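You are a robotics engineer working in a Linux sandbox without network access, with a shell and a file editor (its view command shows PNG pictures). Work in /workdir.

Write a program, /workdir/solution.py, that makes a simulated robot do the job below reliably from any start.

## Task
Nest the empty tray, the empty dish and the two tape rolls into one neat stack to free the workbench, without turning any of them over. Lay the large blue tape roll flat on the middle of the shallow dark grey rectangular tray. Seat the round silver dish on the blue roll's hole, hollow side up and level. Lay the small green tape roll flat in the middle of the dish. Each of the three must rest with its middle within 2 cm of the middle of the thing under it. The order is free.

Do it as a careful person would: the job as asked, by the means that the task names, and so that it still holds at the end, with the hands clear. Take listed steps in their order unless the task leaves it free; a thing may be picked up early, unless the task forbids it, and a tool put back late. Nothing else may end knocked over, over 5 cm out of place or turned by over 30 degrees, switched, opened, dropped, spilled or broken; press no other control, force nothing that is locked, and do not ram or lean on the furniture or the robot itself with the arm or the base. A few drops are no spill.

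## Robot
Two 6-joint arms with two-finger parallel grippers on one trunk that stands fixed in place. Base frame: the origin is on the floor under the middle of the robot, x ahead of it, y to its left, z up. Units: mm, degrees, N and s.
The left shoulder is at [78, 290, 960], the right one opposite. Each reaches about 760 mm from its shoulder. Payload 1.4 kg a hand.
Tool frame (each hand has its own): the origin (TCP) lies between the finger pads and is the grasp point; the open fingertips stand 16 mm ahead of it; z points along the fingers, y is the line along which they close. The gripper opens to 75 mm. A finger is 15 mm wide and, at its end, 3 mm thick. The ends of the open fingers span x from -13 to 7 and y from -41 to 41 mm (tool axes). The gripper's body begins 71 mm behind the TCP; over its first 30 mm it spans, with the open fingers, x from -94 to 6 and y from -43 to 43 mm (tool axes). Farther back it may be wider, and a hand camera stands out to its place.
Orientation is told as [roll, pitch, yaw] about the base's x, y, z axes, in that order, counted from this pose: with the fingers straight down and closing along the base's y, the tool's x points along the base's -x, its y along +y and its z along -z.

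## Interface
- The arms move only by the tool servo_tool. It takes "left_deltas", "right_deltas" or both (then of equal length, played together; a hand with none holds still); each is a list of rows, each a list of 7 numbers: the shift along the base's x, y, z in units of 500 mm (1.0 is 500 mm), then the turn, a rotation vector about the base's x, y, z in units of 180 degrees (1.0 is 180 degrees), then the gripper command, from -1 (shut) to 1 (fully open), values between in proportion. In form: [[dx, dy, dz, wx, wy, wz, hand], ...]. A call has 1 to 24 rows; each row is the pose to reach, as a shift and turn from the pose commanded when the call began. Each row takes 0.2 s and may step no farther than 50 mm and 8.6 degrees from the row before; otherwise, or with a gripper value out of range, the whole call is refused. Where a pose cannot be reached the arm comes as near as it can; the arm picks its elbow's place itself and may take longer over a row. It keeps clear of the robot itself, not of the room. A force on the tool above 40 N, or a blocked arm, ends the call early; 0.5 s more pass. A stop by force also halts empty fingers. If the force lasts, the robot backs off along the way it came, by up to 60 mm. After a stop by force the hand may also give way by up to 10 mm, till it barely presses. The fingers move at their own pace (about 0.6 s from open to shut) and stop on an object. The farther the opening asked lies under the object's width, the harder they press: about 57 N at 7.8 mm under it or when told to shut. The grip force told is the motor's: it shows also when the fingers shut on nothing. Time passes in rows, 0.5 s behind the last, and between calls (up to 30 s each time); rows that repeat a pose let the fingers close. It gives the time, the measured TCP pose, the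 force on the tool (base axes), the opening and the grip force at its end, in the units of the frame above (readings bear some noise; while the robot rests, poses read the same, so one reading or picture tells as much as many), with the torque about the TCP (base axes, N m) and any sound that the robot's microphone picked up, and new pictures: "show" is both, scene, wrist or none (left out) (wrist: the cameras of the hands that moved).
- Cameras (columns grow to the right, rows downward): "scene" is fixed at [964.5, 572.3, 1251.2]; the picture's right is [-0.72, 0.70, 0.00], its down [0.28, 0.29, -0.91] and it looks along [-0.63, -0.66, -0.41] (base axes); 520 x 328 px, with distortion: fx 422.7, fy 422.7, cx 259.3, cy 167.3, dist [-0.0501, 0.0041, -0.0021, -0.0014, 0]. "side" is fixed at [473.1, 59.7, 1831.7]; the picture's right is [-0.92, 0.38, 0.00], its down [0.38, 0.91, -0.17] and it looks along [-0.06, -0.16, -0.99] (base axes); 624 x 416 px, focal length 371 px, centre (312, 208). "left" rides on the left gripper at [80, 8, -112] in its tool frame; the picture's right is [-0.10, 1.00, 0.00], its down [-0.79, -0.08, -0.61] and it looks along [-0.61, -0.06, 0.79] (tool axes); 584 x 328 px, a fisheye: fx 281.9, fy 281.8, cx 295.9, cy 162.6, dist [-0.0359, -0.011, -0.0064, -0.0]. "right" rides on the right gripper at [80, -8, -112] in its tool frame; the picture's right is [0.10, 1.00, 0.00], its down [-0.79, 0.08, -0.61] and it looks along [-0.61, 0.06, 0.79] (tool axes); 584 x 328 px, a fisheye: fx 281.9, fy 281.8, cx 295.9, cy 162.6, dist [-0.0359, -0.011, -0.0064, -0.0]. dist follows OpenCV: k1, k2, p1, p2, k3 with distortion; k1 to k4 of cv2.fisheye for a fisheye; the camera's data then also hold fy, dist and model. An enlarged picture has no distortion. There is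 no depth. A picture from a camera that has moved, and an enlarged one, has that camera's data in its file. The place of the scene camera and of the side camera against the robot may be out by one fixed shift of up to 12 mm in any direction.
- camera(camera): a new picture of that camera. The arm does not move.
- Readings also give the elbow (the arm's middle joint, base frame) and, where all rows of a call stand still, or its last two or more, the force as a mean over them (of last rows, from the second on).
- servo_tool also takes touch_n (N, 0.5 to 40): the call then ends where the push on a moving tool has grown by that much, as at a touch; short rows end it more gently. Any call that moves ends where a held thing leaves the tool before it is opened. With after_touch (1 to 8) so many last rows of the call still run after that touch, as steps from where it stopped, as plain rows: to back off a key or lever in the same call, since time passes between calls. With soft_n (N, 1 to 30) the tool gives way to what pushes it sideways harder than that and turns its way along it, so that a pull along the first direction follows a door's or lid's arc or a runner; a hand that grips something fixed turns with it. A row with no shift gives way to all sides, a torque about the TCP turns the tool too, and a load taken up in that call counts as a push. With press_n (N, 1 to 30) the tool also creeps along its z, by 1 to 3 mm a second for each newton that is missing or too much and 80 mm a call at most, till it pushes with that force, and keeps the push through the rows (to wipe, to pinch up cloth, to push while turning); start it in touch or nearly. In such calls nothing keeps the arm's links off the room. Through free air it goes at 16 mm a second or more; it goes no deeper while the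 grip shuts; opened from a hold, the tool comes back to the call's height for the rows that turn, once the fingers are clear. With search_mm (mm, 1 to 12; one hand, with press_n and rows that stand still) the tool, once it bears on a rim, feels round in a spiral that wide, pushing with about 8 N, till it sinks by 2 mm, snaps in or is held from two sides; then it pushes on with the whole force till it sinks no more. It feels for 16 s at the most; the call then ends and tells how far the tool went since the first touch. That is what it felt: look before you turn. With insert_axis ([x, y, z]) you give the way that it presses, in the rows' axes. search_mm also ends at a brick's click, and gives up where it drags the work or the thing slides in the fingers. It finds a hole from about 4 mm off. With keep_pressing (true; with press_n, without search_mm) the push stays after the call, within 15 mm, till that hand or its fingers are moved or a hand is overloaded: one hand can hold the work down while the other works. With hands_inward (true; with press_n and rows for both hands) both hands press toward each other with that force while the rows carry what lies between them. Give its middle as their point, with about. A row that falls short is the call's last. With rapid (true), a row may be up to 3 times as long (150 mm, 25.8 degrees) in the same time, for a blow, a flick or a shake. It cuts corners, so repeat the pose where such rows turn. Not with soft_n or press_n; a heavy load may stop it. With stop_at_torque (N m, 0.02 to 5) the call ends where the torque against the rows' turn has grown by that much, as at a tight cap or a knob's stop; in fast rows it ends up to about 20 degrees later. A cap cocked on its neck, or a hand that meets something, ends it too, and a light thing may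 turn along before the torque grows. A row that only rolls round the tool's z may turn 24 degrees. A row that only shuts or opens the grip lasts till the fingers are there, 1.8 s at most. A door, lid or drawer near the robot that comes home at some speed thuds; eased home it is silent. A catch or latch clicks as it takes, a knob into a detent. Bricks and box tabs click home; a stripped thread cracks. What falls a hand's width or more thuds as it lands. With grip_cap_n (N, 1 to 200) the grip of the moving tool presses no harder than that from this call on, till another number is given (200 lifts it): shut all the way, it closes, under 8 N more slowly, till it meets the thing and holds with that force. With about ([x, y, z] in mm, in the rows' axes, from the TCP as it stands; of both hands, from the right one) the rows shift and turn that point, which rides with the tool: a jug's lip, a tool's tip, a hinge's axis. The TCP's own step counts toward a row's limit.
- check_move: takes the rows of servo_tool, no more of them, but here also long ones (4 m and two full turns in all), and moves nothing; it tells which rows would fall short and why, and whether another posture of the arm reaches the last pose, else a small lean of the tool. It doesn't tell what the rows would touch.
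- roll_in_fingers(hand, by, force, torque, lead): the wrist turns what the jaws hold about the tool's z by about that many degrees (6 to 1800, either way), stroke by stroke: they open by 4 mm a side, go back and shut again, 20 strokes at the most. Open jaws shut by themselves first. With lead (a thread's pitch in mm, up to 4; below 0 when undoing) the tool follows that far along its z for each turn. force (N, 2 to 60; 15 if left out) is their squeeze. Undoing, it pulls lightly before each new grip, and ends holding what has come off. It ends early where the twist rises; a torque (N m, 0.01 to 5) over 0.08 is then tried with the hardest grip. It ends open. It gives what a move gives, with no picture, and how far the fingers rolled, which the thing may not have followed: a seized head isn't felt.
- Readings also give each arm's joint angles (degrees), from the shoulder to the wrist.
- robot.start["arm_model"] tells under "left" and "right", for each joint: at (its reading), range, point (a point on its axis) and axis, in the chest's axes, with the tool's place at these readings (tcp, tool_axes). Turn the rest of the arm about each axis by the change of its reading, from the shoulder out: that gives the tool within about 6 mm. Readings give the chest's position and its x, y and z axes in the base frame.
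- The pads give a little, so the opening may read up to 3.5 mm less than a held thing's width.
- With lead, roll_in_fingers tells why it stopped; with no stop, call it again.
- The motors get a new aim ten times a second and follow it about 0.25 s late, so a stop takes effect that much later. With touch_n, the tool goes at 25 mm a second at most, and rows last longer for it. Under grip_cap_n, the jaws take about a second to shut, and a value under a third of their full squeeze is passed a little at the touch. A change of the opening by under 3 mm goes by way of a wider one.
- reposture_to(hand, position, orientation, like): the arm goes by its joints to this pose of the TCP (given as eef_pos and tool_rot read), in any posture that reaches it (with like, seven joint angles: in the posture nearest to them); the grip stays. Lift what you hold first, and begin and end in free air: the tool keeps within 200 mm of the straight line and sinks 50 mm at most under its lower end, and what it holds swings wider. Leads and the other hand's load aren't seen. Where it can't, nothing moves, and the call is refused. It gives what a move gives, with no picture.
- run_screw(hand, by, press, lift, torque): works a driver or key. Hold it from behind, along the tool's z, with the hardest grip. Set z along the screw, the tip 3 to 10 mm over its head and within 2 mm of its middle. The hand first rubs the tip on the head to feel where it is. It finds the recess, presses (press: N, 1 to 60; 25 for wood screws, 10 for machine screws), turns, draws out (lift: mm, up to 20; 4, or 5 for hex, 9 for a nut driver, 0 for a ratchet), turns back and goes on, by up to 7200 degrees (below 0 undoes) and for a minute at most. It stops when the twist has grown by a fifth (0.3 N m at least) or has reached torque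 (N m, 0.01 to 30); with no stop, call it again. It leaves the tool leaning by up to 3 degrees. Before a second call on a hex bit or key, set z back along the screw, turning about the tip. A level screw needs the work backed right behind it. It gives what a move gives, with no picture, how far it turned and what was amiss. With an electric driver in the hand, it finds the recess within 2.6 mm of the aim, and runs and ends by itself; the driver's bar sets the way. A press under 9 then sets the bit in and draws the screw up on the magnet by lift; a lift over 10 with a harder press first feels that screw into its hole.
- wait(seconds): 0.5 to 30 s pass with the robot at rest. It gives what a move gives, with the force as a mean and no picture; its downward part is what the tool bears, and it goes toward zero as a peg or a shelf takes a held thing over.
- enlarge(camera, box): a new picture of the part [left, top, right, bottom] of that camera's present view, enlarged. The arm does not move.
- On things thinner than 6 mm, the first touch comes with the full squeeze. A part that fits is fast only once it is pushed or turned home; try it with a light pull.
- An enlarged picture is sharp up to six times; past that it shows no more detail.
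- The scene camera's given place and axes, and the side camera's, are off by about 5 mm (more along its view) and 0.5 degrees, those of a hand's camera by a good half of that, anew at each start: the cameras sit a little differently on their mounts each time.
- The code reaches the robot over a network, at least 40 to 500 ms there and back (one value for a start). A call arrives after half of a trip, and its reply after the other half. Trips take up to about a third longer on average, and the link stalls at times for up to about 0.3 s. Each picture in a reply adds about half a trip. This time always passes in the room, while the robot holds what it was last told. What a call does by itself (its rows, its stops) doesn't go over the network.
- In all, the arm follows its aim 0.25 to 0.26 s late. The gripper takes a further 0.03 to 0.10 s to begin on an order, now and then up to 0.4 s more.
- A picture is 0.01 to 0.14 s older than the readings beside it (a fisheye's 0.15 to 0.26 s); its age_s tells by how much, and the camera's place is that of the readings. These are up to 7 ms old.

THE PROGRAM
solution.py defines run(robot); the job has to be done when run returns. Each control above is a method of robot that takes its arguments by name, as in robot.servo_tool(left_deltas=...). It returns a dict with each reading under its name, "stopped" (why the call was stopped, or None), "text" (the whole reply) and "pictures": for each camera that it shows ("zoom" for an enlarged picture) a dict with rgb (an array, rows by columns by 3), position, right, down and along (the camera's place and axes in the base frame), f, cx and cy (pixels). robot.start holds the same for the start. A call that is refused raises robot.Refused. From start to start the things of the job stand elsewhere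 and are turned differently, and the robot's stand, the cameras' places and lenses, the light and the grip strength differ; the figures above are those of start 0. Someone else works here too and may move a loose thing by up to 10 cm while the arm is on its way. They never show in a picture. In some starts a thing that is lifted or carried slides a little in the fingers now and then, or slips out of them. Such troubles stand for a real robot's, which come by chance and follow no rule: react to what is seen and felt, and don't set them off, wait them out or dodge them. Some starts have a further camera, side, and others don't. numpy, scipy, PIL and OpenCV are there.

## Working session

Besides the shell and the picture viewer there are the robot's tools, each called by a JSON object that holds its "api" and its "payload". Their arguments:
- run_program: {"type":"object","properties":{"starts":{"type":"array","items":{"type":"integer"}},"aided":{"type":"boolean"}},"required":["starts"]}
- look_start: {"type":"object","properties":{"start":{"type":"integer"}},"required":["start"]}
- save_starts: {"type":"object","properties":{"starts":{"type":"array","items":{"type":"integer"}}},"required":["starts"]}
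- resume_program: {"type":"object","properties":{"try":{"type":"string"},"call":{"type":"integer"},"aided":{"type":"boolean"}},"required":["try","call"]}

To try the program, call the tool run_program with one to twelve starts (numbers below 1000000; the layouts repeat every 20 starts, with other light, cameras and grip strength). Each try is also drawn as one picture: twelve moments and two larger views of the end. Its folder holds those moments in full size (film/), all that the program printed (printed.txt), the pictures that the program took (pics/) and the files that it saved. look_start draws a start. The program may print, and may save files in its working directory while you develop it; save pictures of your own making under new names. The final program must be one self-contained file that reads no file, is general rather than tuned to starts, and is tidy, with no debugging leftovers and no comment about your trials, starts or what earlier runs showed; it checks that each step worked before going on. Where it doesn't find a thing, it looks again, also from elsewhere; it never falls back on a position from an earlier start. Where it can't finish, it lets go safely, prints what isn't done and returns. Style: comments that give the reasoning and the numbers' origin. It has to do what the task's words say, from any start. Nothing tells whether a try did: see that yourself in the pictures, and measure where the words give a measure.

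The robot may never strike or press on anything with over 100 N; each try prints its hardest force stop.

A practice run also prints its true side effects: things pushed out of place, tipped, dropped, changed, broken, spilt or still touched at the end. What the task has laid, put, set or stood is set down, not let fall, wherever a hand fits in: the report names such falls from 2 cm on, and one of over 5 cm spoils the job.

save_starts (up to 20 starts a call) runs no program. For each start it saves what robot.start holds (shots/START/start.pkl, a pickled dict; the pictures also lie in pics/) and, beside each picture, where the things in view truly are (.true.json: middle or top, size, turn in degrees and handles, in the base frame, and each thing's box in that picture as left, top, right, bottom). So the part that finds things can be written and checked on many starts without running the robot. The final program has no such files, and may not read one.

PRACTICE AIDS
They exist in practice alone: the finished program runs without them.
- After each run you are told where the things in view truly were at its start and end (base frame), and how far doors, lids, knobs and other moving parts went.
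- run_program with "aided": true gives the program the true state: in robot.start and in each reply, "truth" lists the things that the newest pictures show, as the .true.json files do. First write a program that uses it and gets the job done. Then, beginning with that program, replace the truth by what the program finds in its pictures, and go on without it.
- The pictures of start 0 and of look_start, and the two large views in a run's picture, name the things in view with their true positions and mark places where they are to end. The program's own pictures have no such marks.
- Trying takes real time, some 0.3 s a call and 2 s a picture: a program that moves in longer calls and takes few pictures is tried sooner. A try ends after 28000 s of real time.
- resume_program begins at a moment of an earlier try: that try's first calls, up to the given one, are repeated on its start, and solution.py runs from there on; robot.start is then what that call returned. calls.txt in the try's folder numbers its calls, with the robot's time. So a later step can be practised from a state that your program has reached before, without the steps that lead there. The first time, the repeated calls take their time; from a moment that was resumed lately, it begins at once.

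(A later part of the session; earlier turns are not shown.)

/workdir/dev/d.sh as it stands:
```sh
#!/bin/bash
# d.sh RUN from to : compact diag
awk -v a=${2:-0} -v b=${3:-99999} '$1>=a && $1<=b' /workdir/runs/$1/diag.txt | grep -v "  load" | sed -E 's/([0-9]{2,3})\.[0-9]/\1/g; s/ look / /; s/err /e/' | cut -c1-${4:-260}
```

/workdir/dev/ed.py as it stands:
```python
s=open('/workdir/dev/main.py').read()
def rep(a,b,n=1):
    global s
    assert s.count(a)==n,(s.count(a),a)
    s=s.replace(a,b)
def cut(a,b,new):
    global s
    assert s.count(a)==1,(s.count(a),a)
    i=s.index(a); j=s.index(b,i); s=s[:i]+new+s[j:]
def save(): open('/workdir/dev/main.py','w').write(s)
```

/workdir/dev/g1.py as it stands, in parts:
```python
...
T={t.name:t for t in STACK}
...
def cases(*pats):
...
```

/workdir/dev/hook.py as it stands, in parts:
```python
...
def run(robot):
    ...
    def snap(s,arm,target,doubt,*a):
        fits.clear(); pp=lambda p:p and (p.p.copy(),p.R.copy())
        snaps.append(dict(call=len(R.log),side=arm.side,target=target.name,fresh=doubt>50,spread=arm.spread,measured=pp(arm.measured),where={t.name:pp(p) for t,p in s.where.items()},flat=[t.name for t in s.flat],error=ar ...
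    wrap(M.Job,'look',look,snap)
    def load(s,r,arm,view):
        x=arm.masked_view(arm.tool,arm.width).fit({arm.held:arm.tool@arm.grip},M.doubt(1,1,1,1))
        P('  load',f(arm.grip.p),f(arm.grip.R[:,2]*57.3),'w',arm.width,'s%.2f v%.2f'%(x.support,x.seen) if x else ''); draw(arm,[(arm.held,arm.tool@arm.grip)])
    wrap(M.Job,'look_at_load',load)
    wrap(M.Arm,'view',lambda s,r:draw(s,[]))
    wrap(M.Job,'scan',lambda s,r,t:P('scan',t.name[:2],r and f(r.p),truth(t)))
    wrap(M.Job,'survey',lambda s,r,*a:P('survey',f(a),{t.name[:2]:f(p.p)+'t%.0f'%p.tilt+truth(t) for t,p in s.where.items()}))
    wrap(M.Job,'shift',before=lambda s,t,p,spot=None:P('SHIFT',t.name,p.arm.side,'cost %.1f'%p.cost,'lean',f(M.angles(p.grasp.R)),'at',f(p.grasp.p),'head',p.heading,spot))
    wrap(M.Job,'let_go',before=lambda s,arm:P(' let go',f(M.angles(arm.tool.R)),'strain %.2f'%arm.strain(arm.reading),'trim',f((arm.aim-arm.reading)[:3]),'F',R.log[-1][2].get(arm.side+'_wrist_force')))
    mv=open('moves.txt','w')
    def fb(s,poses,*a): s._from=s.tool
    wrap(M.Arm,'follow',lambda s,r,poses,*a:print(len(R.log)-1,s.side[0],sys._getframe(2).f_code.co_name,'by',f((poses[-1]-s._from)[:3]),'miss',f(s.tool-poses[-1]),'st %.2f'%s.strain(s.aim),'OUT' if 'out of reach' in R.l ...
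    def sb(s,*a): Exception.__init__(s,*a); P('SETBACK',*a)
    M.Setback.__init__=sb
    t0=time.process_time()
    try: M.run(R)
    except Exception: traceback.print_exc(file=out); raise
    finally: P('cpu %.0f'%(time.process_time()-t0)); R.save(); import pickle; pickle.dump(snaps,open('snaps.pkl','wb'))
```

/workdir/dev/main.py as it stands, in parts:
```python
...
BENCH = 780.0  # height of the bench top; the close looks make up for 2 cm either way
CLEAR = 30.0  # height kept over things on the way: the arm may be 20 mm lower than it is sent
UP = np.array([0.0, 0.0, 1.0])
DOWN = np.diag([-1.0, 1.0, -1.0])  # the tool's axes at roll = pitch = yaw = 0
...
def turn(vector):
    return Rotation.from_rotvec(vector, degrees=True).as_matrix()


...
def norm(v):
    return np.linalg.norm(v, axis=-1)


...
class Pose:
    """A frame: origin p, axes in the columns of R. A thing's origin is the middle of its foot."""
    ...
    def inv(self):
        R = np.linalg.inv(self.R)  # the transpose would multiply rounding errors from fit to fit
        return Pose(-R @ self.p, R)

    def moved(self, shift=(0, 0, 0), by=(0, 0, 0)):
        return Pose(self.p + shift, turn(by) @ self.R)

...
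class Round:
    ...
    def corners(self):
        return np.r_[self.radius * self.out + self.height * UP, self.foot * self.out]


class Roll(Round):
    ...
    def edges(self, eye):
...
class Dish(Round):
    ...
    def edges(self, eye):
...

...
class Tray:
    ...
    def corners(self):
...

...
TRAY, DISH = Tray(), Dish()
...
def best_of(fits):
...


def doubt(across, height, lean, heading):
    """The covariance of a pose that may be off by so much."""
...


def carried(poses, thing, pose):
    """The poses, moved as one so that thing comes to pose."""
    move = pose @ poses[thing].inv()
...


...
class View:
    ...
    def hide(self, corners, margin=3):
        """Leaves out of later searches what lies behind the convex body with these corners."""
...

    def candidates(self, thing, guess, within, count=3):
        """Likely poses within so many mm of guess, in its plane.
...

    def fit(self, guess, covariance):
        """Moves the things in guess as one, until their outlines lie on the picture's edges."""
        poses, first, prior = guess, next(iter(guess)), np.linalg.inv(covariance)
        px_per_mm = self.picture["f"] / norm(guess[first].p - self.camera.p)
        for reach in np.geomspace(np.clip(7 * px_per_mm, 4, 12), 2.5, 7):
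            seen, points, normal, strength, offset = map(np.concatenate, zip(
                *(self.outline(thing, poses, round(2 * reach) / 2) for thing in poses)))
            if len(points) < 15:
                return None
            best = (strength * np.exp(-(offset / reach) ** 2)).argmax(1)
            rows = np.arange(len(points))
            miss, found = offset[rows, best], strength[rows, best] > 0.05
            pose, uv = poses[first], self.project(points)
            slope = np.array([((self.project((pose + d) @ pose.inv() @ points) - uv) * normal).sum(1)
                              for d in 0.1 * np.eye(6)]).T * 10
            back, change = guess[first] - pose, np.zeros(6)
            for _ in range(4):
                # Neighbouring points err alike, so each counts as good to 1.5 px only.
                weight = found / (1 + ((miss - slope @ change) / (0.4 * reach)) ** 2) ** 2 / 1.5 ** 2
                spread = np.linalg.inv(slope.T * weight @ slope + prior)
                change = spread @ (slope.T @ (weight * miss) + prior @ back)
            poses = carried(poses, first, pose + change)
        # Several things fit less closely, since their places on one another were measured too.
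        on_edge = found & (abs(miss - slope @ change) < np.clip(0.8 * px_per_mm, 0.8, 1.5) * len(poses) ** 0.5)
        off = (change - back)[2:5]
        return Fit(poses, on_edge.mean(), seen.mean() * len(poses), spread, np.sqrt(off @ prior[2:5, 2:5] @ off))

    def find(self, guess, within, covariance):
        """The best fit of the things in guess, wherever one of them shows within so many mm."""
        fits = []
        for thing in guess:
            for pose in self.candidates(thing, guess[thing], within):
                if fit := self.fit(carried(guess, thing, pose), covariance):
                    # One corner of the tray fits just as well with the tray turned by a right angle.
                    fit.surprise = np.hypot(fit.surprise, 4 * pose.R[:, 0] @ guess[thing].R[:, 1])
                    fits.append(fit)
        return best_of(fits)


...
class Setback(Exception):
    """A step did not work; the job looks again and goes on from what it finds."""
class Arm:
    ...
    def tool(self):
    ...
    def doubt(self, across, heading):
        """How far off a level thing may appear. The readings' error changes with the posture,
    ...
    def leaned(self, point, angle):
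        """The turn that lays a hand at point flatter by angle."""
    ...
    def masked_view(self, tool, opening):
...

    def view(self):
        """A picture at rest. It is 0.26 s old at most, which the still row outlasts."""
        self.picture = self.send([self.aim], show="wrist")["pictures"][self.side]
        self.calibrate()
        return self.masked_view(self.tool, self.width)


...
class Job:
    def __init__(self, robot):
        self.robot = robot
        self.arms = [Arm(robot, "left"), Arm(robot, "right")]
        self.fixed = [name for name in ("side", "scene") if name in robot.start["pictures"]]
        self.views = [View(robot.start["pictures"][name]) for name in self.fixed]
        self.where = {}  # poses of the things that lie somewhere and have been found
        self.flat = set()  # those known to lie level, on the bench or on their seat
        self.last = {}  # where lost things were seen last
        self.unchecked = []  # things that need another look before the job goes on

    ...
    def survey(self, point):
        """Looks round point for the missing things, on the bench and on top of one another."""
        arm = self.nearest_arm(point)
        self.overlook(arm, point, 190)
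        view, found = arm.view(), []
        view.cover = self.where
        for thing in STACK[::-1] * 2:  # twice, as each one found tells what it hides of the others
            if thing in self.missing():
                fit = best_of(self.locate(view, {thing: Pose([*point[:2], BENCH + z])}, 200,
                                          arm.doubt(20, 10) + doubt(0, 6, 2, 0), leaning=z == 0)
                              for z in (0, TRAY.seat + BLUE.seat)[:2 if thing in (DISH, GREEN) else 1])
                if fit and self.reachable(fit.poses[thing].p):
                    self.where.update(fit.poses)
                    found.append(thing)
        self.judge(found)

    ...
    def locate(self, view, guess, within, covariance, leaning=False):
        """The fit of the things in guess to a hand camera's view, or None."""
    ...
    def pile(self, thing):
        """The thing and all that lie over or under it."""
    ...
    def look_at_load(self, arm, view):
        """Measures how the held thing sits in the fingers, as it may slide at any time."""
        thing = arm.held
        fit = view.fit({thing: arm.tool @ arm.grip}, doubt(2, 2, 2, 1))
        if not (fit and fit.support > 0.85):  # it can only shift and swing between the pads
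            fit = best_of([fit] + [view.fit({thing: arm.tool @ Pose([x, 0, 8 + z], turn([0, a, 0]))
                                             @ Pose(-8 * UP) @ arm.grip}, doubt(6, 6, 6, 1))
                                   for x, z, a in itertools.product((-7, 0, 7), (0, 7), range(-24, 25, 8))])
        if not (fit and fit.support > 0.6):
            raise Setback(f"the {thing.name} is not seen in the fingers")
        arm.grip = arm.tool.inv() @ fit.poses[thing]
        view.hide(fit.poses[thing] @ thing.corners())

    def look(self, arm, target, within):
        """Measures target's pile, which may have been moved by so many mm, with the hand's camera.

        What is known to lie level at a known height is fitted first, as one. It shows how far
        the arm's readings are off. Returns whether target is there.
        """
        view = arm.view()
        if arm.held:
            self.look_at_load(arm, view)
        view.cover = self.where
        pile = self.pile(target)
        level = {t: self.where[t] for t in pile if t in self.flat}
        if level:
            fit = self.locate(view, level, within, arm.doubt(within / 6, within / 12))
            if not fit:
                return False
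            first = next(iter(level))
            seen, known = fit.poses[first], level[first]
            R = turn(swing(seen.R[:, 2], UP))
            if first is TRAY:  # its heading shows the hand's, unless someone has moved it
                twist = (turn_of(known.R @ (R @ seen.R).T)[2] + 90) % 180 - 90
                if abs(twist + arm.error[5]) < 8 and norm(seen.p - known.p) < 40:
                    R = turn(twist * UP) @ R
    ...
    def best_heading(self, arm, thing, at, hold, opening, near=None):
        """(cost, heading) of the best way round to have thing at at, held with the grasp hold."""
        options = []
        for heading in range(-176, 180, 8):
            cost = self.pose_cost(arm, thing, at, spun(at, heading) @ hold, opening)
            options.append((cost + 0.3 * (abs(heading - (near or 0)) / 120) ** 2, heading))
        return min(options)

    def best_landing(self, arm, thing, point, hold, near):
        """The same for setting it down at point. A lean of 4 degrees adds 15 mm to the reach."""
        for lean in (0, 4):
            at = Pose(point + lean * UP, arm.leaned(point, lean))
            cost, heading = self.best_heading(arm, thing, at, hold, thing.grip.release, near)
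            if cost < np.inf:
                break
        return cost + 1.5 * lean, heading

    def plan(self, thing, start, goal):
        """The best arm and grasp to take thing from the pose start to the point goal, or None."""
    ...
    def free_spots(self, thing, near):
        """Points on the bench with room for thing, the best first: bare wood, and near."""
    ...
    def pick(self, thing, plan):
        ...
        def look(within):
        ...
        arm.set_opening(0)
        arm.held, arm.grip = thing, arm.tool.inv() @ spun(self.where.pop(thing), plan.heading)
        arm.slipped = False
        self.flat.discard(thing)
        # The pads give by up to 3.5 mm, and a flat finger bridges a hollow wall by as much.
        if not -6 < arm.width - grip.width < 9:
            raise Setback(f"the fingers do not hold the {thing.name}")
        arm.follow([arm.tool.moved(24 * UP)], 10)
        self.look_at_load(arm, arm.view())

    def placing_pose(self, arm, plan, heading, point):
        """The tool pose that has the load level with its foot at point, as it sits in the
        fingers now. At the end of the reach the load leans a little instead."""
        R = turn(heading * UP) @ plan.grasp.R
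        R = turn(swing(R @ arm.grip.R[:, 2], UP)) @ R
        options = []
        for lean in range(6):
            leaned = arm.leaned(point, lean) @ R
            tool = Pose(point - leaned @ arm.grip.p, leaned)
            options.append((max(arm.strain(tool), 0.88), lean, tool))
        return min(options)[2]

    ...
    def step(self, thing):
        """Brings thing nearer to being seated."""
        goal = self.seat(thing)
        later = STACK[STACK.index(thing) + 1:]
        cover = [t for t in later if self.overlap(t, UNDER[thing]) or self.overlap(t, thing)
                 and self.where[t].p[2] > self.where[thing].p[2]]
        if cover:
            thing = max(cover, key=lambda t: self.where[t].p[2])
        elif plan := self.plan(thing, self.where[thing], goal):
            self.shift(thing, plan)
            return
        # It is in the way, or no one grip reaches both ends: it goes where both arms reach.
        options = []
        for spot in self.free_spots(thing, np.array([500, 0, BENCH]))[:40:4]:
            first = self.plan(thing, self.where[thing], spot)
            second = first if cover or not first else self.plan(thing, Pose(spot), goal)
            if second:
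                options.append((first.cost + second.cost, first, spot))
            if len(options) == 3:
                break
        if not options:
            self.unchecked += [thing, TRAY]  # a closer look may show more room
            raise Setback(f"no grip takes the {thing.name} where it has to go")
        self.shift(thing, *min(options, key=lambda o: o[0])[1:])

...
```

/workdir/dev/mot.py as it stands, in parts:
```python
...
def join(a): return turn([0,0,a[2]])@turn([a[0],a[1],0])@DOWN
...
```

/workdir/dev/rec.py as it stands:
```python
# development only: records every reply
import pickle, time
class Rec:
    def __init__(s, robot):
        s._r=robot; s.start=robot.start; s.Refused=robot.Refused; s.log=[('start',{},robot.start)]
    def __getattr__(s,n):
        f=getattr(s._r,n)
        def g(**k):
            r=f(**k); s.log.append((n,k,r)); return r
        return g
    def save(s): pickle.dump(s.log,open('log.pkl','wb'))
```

```bash
cd /workdir/dev; python3 - <<'EOF'
from ed import *
rep('''    def fit(self, guess, covariance):
        """Moves the things in guess as one, until their outlines lie on the picture's edges."""''','''    def fit(self, guess, covariance, catch=7):
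        """Moves the things in guess as one, until their outlines lie on the picture's edges.
        It heeds edges up to catch mm away at first, and ever nearer ones after that."""''')
rep('''np.geomspace(np.clip(7 * px_per_mm, 4, 12), 2.5, 7)''','''np.geomspace(catch * np.clip(px_per_mm, 0.6, 1.7), 2.5, 5 + catch // 3)''')
rep('''            for pose in self.candidates(thing, guess[thing], within):
                if fit := self.fit(carried(guess, thing, pose), covariance):''','''            for pose, catch in itertools.product(self.candidates(thing, guess[thing], within), CATCH):
                if fit := self.fit(carried(guess, thing, pose), covariance, catch):''')
rep('''                    fits.append(fit)
''','''                    if fit.merit > 0.88:
                        return fit
                    fits.append(fit)
''')
rep('''UP = np.array''','''CATCH = (7, 16)
UP = np.array''')
rep('''        view = arm.view()
        if arm.held:
            self.look_at_load(arm, view)
        view.cover = self.where
''','''        view = arm.view(self.where)
        if arm.held:
            self.look_at_load(arm, view)
''')
rep('''        view, found = arm.view(), []
        view.cover = self.where
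''','''        view, found = arm.view(self.where), []
''')
rep('''self.look_at_load(arm, arm.view())''','''self.look_at_load(arm, arm.view(self.where))''')
rep('''    def view(self):''','''    def view(self, cover):''')
rep('''        return self.masked_view(self.tool, self.width)
''','''        view = self.masked_view(self.tool, self.width)
        view.cover = cover
        return view
''')
rep('''            tool = Pose(point - leaned @ arm.grip.p, leaned)''','''            tool = Pose(point + np.radians(lean) * arm.held.foot * UP - leaned @ arm.grip.p, leaned)''')
rep('''at = Pose(point + lean * UP, arm.leaned(point, lean))''','''at = Pose(point + np.radians(lean) * thing.foot * UP, arm.leaned(point, lean))''')
cut('''        if cover:
            thing = max''','''        if not options:''','''        options = []
        if cover:
            thing = max(cover, key=lambda t: self.where[t].p[2])
        elif plan := self.plan(thing, self.where[thing], goal):
            options.append((plan.cost, plan, None))
        # If it is in the way, or no one grip reaches both ends well, it goes where both arms reach.
        if not options or plan.cost > 6:
            for spot in self.free_spots(thing, np.array([500, 0, BENCH]))[:40:4]:
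                first = self.plan(thing, self.where[thing], spot)
                second = first if cover or not first else self.plan(thing, Pose(spot), goal)
                if second:
                    options.append((max(first.cost, second.cost) + 2, first, spot))
                if len(options) == 4:
                    break
''')
save()
EOF
cat > g7.py <<'EOF'
# convergence of the first look from a poor guess
from g1 import *
import main, time
rng=np.random.default_rng(0); res={}
for name,s,j,a,tr in cases(*sys.argv[1:]):
    if name=='008_start3' and s['call']>130 or name=='008_start4' and s['call']>50 or not s['fresh']: continue
    t=T[s['target']]; a.spread=doubt(0,10,4,0)
    try:
        if not j.look(a,t,130): continue
    except Setback: continue
    level={x:j.where[x] for x in j.pile(t) if x in j.flat}; first=next(iter(level))
    ref=a.tool.inv()@level[first].p; e0=a.error.copy(); key=''.join(x.name[0] for x in level)+('H' if a.held else '')
    for k in range(3):
        a.error=e0+rng.normal(size=6)*[25,25,8,2.5,2.5,2]
        v=a.view(j.where)
        if a.held: v.hide(a.tool@a.grip@a.held.corners())
        for c in ((7,),(16,),(7,16)):
            main.CATCH=c
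            f=j.locate(v,level,130,doubt(22,10,4,11))
            r='none' if not f else 'ok' if norm(a.tool.inv()@f.poses[first].p-ref)<5 else 'off' if norm(a.tool.inv()@f.poses[first].p-ref)<20 else 'WRONG'
            res.setdefault(key,{}).setdefault(c,[]).append(r)
from collections import Counter
for k,v in res.items(): print(k,{c:dict(Counter(x)) for c,x in v.items()})
EOF
export OMP_NUM_THREADS=1; (python3 g7.py '007*' '008_start[02]' > x1.txt & python3 g7.py '008_start[3456]' > x2.txt; wait); cat x1.txt x2.txt
```

```text
b {(7,): {'ok': 10, 'none': 2}, (16,): {'ok': 11, 'none': 1}, (7, 16): {'ok': 11, 'none': 1}}
tH {(7,): {'ok': 5, 'off': 11, 'WRONG': 4, 'none': 1}, (16,): {'ok': 7, 'off': 10, 'WRONG': 4}, (7, 16): {'ok': 6, 'off': 11, 'WRONG': 4}}
t {(7,): {'WRONG': 1, 'ok': 5, 'off': 3}, (16,): {'ok': 7, 'off': 2}, (7, 16): {'ok': 6, 'off': 3}}
d {(7,): {'ok': 9, 'none': 3}, (16,): {'ok': 12}, (7, 16): {'ok': 12}}
tbH {(7,): {'ok': 8, 'none': 1}, (16,): {'ok': 9}, (7, 16): {'ok': 9}}
tb {(7,): {'none': 5, 'off': 2, 'ok': 2}, (16,): {'none': 6, 'ok': 3}, (7, 16): {'none': 5, 'off': 1, 'ok': 3}}
g {(7,): {'ok': 12}, (16,): {'ok': 12}, (7, 16): {'ok': 12}}
tbdH {(7,): {'none': 2, 'ok': 7}, (16,): {'ok': 9}, (7, 16): {'ok': 9}}
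tbd {(7,): {'ok': 6}, (16,): {'ok': 6}, (7, 16): {'ok': 6}}
b {(7,): {'ok': 11, 'none': 1}, (16,): {'ok': 12}, (7, 16): {'ok': 12}}
tH {(7,): {'off': 6, 'WRONG': 6, 'none': 6}, (16,): {'off': 7, 'ok': 10, 'none': 1}, (7, 16): {'off': 7, 'ok': 10, 'none': 1}}
t {(7,): {'off': 2, 'ok': 9, 'none': 1}, (16,): {'off': 3, 'ok': 9}, (7, 16): {'off': 3, 'ok': 9}}
d {(7,): {'ok': 11, 'none': 1}, (16,): {'ok': 12}, (7, 16): {'ok': 12}}
tbH {(7,): {'ok': 9}, (16,): {'ok': 9}, (7, 16): {'ok': 9}}
tb {(7,): {'ok': 3, 'none': 5, 'off': 1}, (16,): {'ok': 3, 'none': 5, 'off': 1}, (7, 16): {'ok': 3, 'none': 5, 'off': 1}}
g {(7,): {'ok': 12}, (16,): {'ok': 12}, (7, 16): {'ok': 12}}
tbdH {(7,): {'ok': 11, 'none': 6, 'off': 1}, (16,): {'ok': 14, 'none': 3, 'off': 1}, (7, 16): {'ok': 14, 'none': 3, 'off': 1}}
tbd {(7,): {'ok': 6}, (16,): {'ok': 6}, (7, 16): {'ok': 6}}
```

```bash
cd /workdir/dev; python3 - <<'EOF'
from ed import *
rep('''CATCH = (7, 16)
''','')
rep('''within), CATCH):''','''within), (16, 7)):''')
rep('''        level = {t: self.where[t] for t in pile if t in self.flat}
        if level:
            fit = self.locate(view, level, within, arm.doubt(within / 6, within / 12))
''','''        covariance = arm.doubt(within / 6, within / 12)
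        if 0 < len(self.flat & set(pile)) < len(pile):  # the whole is easier to find than its foot
            if fit := self.locate(view, {t: self.where[t] for t in pile}, within, covariance):
                shift = (fit.poses[pile[0]].p - self.where[pile[0]].p) * [1, 1, 0]
                self.where.update({t: self.where[t].moved(shift) for t in pile})
        level = {t: self.where[t] for t in pile if t in self.flat}
        if level:
            fit = self.locate(view, level, within, covariance)
''')
rep('''        self.unchecked = []  # things that need another look before the job goes on''','''        self.unchecked = [TRAY]  # things that need a close look before the job goes on''')
save()
EOF
sed -i "s/wrap(M.Arm,'view',lambda s,r:/wrap(M.Arm,'view',lambda s,r,c:/" hook.py; sed -i "s/except Exception: traceback.print_exc(file=out); raise/except Exception as e: traceback.print_exc(file=out); print('CRASH',repr(e)[:200])/" hook.py
```

```text
(no output)
```

{"api": "run_program", "payload": {"starts": [3,4,12,7], "aided": true}}

```text
start 3: the program ran to its end; ended at 141 s after 99 calls; force stops 0; side effects: none; picture: runs/011_start3/film.png
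truly, at the start (base frame, mm): masking tape middle [577.0, -329.0, 792.0], turned 86.0 degrees; antistatic tray middle [607.0, -49.0, 788.0], turned -76.0 degrees; screw dish middle [396.0, 90.0, 794.0], turned 170.0 degrees; insulating tape middle [344.0, -101.0, 789.0], turned 139.0 degrees; spare plug latch middle [610.0, -446.0, 792.0], turned to -0.0 degrees (shut 0.0, open 14.0); spare eight-pin plug middle [608.0, -446.0, 785.0], turned -90.0 degrees; six-pin plug middle [610.0, -540.0, 785.0], turned -90.0 degrees
truly, at the end (base frame, mm): masking tape middle [609.0, -50.0, 798.0], turned 147.0 degrees; antistatic tray middle [607.0, -49.0, 788.0], turned -76.0 degrees; screw dish middle [607.0, -50.0, 825.0], turned 149.0 degrees; insulating tape middle [606.0, -51.0, 826.0], turned 172.0 degrees; spare plug latch middle [610.0, -446.0, 792.0], turned to -0.0 degrees (shut 0.0, open 14.0); spare eight-pin plug middle [608.0, -446.0, 785.0], turned -90.0 degrees; six-pin plug middle [610.0, -540.0, 785.0], turned -90.0 degrees; wall plug middle [660.0, 370.0, 835.0], turned -90.0 degrees; spare plug lead middle [641.0, -490.0, 784.0]; spare plug lead middle [644.0, -488.0, 783.0]; spare plug lead middle [646.0, -487.0, 782.0]
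truly, parts that move: spare plug latch turns from 0 (shut) to 14 (open) degrees: -0 at the start, -0 to -0 on the way, -0 at the end; six-pin plug latch turns from 0 (shut) to 14 (open) degrees: -0 at the start, -0 to -0 on the way, -0 at the end; power supply switch turns from -12 (shut) to 12 (open) degrees: -12 at the start, -12 to -12 on the way, -12 at the end
The stack is complete.

start 4: the program ran to its end; ended at 180 s after 111 calls; force stops 0; side effects: none; picture: runs/011_start4/film.png
truly, at the start (base frame, mm): masking tape middle [550.0, -282.0, 792.0], turned 43.0 degrees; antistatic tray middle [647.0, -66.0, 788.0], turned 73.0 degrees; screw dish middle [557.0, 368.0, 794.0], turned 154.0 degrees; insulating tape middle [459.0, -69.0, 789.0], turned -134.0 degrees; six-pin plug middle [660.0, -490.0, 785.0], turned -90.0 degrees; spare eight-pin plug middle [658.0, -396.0, 785.0], turned -90.0 degrees
truly, at the end (base frame, mm): masking tape middle [649.0, -65.0, 798.0], turned 77.0 degrees; antistatic tray middle [647.0, -66.0, 788.0], turned 73.0 degrees; screw dish middle [653.0, -66.0, 825.0], turned -175.0 degrees; insulating tape middle [651.0, -68.0, 826.0], turned -117.0 degrees; spare eight-pin plug middle [658.0, -396.0, 785.0], turned -90.0 degrees; six-pin plug middle [660.0, -490.0, 785.0], turned -90.0 degrees
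truly, parts that move: power supply switch turns from -12 (shut) to 12 (open) degrees: -12 at the start, -12 to -12 on the way, -12 at the end; spare plug latch turns from 0 (shut) to 14 (open) degrees: -0 at the start, -0 to -0 on the way, -0 at the end; six-pin plug latch turns from 0 (shut) to 14 (open) degrees: -0 at the start, -0 to -0 on the way, -0 at the end
The stack is complete.

start 12: the program ran to its end; ended at 287 s after 197 calls; force stops 0; side effects: none; picture: runs/011_start12/film.png
truly, at the start (base frame, mm): masking tape middle [654.0, -200.0, 792.0], turned 77.0 degrees; antistatic tray middle [694.0, 34.0, 788.0], turned -96.0 degrees; screw dish middle [555.0, 204.0, 794.0], turned -19.0 degrees; insulating tape middle [439.0, 44.0, 789.0], turned 105.0 degrees; six-pin plug middle [660.0, -490.0, 785.0], turned -90.0 degrees
truly, at the end (base frame, mm): masking tape middle [697.0, 34.0, 798.0], turned 56.0 degrees; antistatic tray middle [694.0, 34.0, 788.0], turned -96.0 degrees; screw dish middle [698.0, 33.0, 825.0], turned 17.0 degrees; insulating tape middle [693.0, 34.0, 826.0], turned 79.0 degrees
truly, parts that move: power supply switch turns from -12 (shut) to 12 (open) degrees: -12 at the start, -12 to -12 on the way, -12 at the end; bench socket switch turns from -12 (shut) to 12 (open) degrees: -12 at the start, -12 to -12 on the way, -12 at the end; spare plug latch turns from 0 (shut) to 14 (open) degrees: -0 at the start, -0 to -0 on the way, -0 at the end; six-pin plug latch turns from 0 (shut) to 14 (open) degrees: -0 at the start, -0 to -0 on the way, -0 at the end
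Looking again: the green roll is not seen in the fingers
Looking again: the green roll is not seen in the fingers
The stack is complete.

start 7: the program ran to its end; ended at 170 s after 108 calls; force stops 0; side effects: none; picture: runs/011_start7/film.png
truly, at the start (base frame, mm): masking tape middle [594.0, -155.0, 792.0], turned -165.0 degrees; antistatic tray middle [578.0, 13.0, 788.0], turned -77.0 degrees; screw dish middle [462.0, 192.0, 794.0], turned -75.0 degrees; insulating tape middle [397.0, -38.0, 789.0], turned -160.0 degrees; six-pin plug latch middle [612.0, -490.0, 792.0], turned to -0.0 degrees (shut 0.0, open 14.0); six-pin plug middle [610.0, -490.0, 785.0], turned -90.0 degrees; two-pin plug middle [611.0, -506.0, 785.0], turned -90.0 degrees; spare plug latch middle [610.0, -396.0, 792.0], turned to -0.0 degrees (shut 0.0, open 14.0); spare eight-pin plug middle [608.0, -396.0, 785.0], turned -90.0 degrees; usb stick middle [605.0, -615.0, 784.0], turned -160.0 degrees; spare plug lead middle [641.0, -440.0, 784.0]; spare plug lead middle [644.0, -438.0, 783.0]; spare plug lead middle [646.0, -437.0, 782.0]; spare plug lead middle [648.0, -435.0, 782.0]; mains lead middle [711.0, 207.0, 790.0]
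truly, at the end (base frame, mm): masking tape middle [580.0, 14.0, 798.0], turned -145.0 degrees; antistatic tray middle [578.0, 13.0, 788.0], turned -77.0 degrees; screw dish middle [578.0, 15.0, 825.0], turned -67.0 degrees; insulating tape middle [577.0, 14.0, 826.0], turned 172.0 degrees; spare plug latch middle [610.0, -396.0, 792.0], turned to -0.0 degrees (shut 0.0, open 14.0); spare eight-pin plug middle [608.0, -396.0, 785.0], turned -90.0 degrees; six-pin plug latch middle [612.0, -490.0, 792.0], turned to -0.0 degrees (shut 0.0, open 14.0); six-pin plug middle [610.0, -490.0, 785.0], turned -90.0 degrees; two-pin plug middle [611.0, -506.0, 785.0], turned -90.0 degrees; wall plug middle [660.0, 420.0, 835.0], turned -90.0 degrees; spare plug lead middle [641.0, -440.0, 784.0]; spare plug lead middle [644.0, -438.0, 783.0]; spare plug lead middle [646.0, -437.0, 782.0]; spare plug lead middle [648.0, -435.0, 782.0]; usb stick middle [605.0, -615.0, 784.0], turned -160.0 degrees
truly, parts that move: six-pin plug latch turns from 0 (shut) to 14 (open) degrees: -0 at the start, -0 to -0 on the way, -0 at the end; spare plug latch turns from 0 (shut) to 14 (open) degrees: -0 at the start, -0 to -0 on the way, -0 at the end; power supply switch turns from -12 (shut) to 12 (open) degrees: -12 at the start, -12 to -12 on the way, -12 at the end; bench socket switch turns from -12 (shut) to 12 (open) degrees: -12 at the start, -12 to -12 on the way, -12 at the end
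Looking again: the green roll lies elsewhere than planned
The stack is complete.
```

```bash
cd /workdir/dev; cp main.py main_v3.py; ./d.sh 011_start12 95 200 250 | grep -E "SHIFT|SETB|let go|H gr"; cat ov.py
```

```text
98 SHIFT green roll left cost 5.4 lean [0.0 -50 0.0] at [-6.9 0.0 18] head 0 None
113 SETBACK the green roll is not seen in the fingers
124  let go [-0.5 -51 0.2] strain 0.00 trim [-5.2 5.3 -7.6] F [-0.9, 0.3, 1.5]
128 SHIFT green roll left cost 5.4 lean [0.0 -50 0.0] at [-6.9 0.0 18] head 0 None
144 SETBACK the green roll is not seen in the fingers
155  let go [-0.8 -52 -0.1] strain 0.00 trim [-4.0 4.9 -6.1] F [0.8, 0.0, -0.8]
159 SHIFT green roll left cost 5.4 lean [0.0 -50 0.0] at [-6.9 0.0 18] head 0 None
175  l F  e[-6.3 4.0 0.6 -2.9] t+b+d:90/125/0.5 d:75/100/0.7 | di [703 41 811] t0.0 T[698 33] z811 t0 | H gr [709 61 864] t0.6 T[702 54] z863 t3
179  l C  e[-7.7 4.0 0.2 -2.4] t+b+d:89/136/1.6 d:83/81/0.1 t:97/37/0.6 | di [703 38 811] t0.0 T[698 33] z811 t0 | H gr [703 41 843] t1.1 T[697 38] z842 t3
181  l C  e[-6.6 4.0 0.3 -2.3] t+b+d:89/133/1.7 d:84/82/0.5 | di [702 37 811] t0.0 T[698 33] z811 t0 | H gr [704 36 845] t0.5 T[697 34] z845 t2
184  l C  e[-8.0 4.1 0.2 -2.1] t+b+d:89/135/2.4 d:80/80/0.3 t:100/37/0.6 | di [703 39 811] t0.0 T[698 33] z811 t0 | H gr [703 37 843] t0.1 T[694 34] z843 t3
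191  let go [0.2 -52 -24] strain 0.61 trim [-0.4 1.2 -5.2] F [7.8, -2.8, -0.1]
import cv2,numpy as np,sys,glob
sel=set(map(int,sys.argv[2:])); ims=[]
for f in sorted(glob.glob(sys.argv[1]+'/o[0-9]*.png')):
    i=int(f[-7:-4])
    if sel and i not in sel: continue
    o=cv2.imread(f); o=o if sel and len(sel)<=6 else cv2.resize(o,(365,205),interpolation=cv2.INTER_AREA); cv2.putText(o,str(i),(2,14),0,0.5,(0,255,255),1); ims.append(o)
n=min(len(ims),3) if sel and len(sel)<=6 else 5
while len(ims)%n: ims.append(ims[0]*0)
cv2.imwrite('/workdir/dev/a.png',np.vstack([np.hstack(ims[r:r+n]) for r in range(0,len(ims),n)]))
```

```bash
cd /workdir/dev; awk '$1>=98 && $1<=113' ../runs/011_start12/diag.txt | cut -c1-200; python3 ov.py ../runs/011_start12 106 110 113 144 175 184
```

```text
98  look l F  e[-2.4 2.7 1.5 -3.8] t+b+d:94/150/1.8 t+b:76/112/1.2 d:81/57/1.1 b:- t:78/55/0.1 | di [702.4 40.5 807.3] t0.5 T[698.0 33.0] z811 t0 
98 SHIFT green roll left cost 5.4 lean [0.0 -50.0 0.0] at [-6.9 0.0 18.1] head 0 None
100  look l F  e[-3.0 4.8 0.8 -3.7] g:94/100/1.2 g:93/100/0.1 | gr [445.0 44.7 780.0] t0.0 T[439.0 44.0] z780 t0 
104  look l C  e[-3.5 4.8 0.7 -3.7] g:90/100/0.4 g:90/100/0.0 | gr [445.9 46.8 780.0] t0.0 T[439.0 44.0] z780 t0 
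108  look l C  e[-3.8 4.7 0.7 -3.7] g:71/92/0.4 g:72/92/0.1 | gr [445.7 46.7 780.0] t0.0 T[439.0 44.0] z780 t0 
111   load [8.5 -0.3 17.3] [-44.4 0.1 -36.3] w 59.2 s0.60 v0.66
113 SETBACK the green roll is not seen in the fingers
```

View /workdir/dev/a.png

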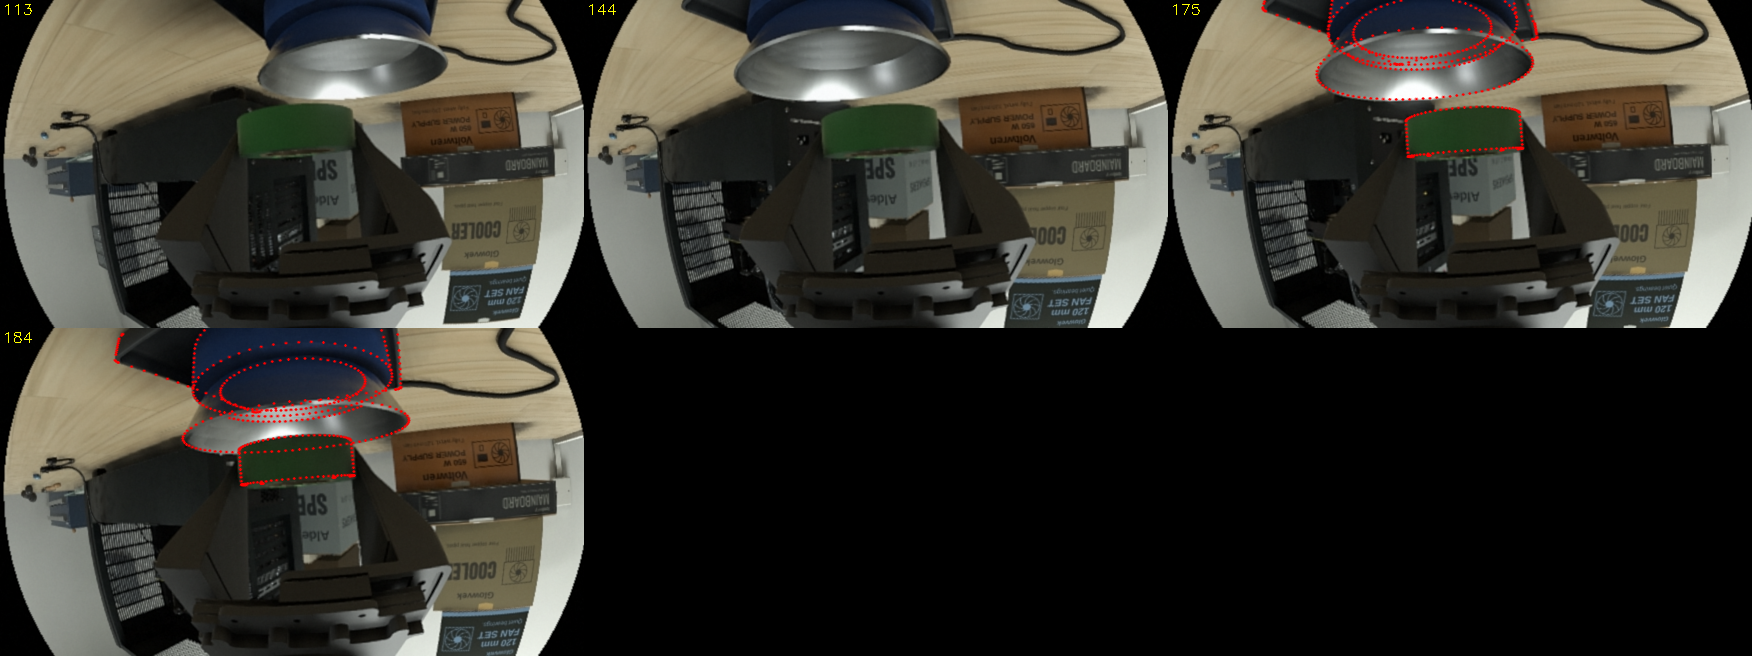

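```bash
cd /workdir/dev; python3 - <<'EOF'
from ed import *
cut('''        fit = view.fit({thing: arm.tool @ arm.grip}, doubt(2, 2, 2, 1))''','''        arm.grip = arm.tool.inv() @ fit''','''        fit = view.fit({thing: arm.tool @ arm.grip}, doubt(2, 2, 2, 1))
        support = fit.support if fit else 0
        if support < 0.8:  # it can only shift and swing between the pads
            slid = best_of(view.fit({thing: arm.tool @ Pose([x, 0, 8 + z], turn([0, a, 0]))
                                     @ Pose(-8 * UP) @ arm.grip}, doubt(6, 6, 6, 1))
                           for x, z, a in itertools.product((-7, 0, 7), (0, 7), range(-24, 25, 8)))
            if slid and slid.support > max(support + 0.1, 0.55):
                fit, support = slid, slid.support
        if support < 0.4:  # edge on, half of a roll's outline may show no edge
            raise Setback(f"the {thing.name} is not seen in the fingers")
''')
save()
EOF
```

```text
(no output)
```

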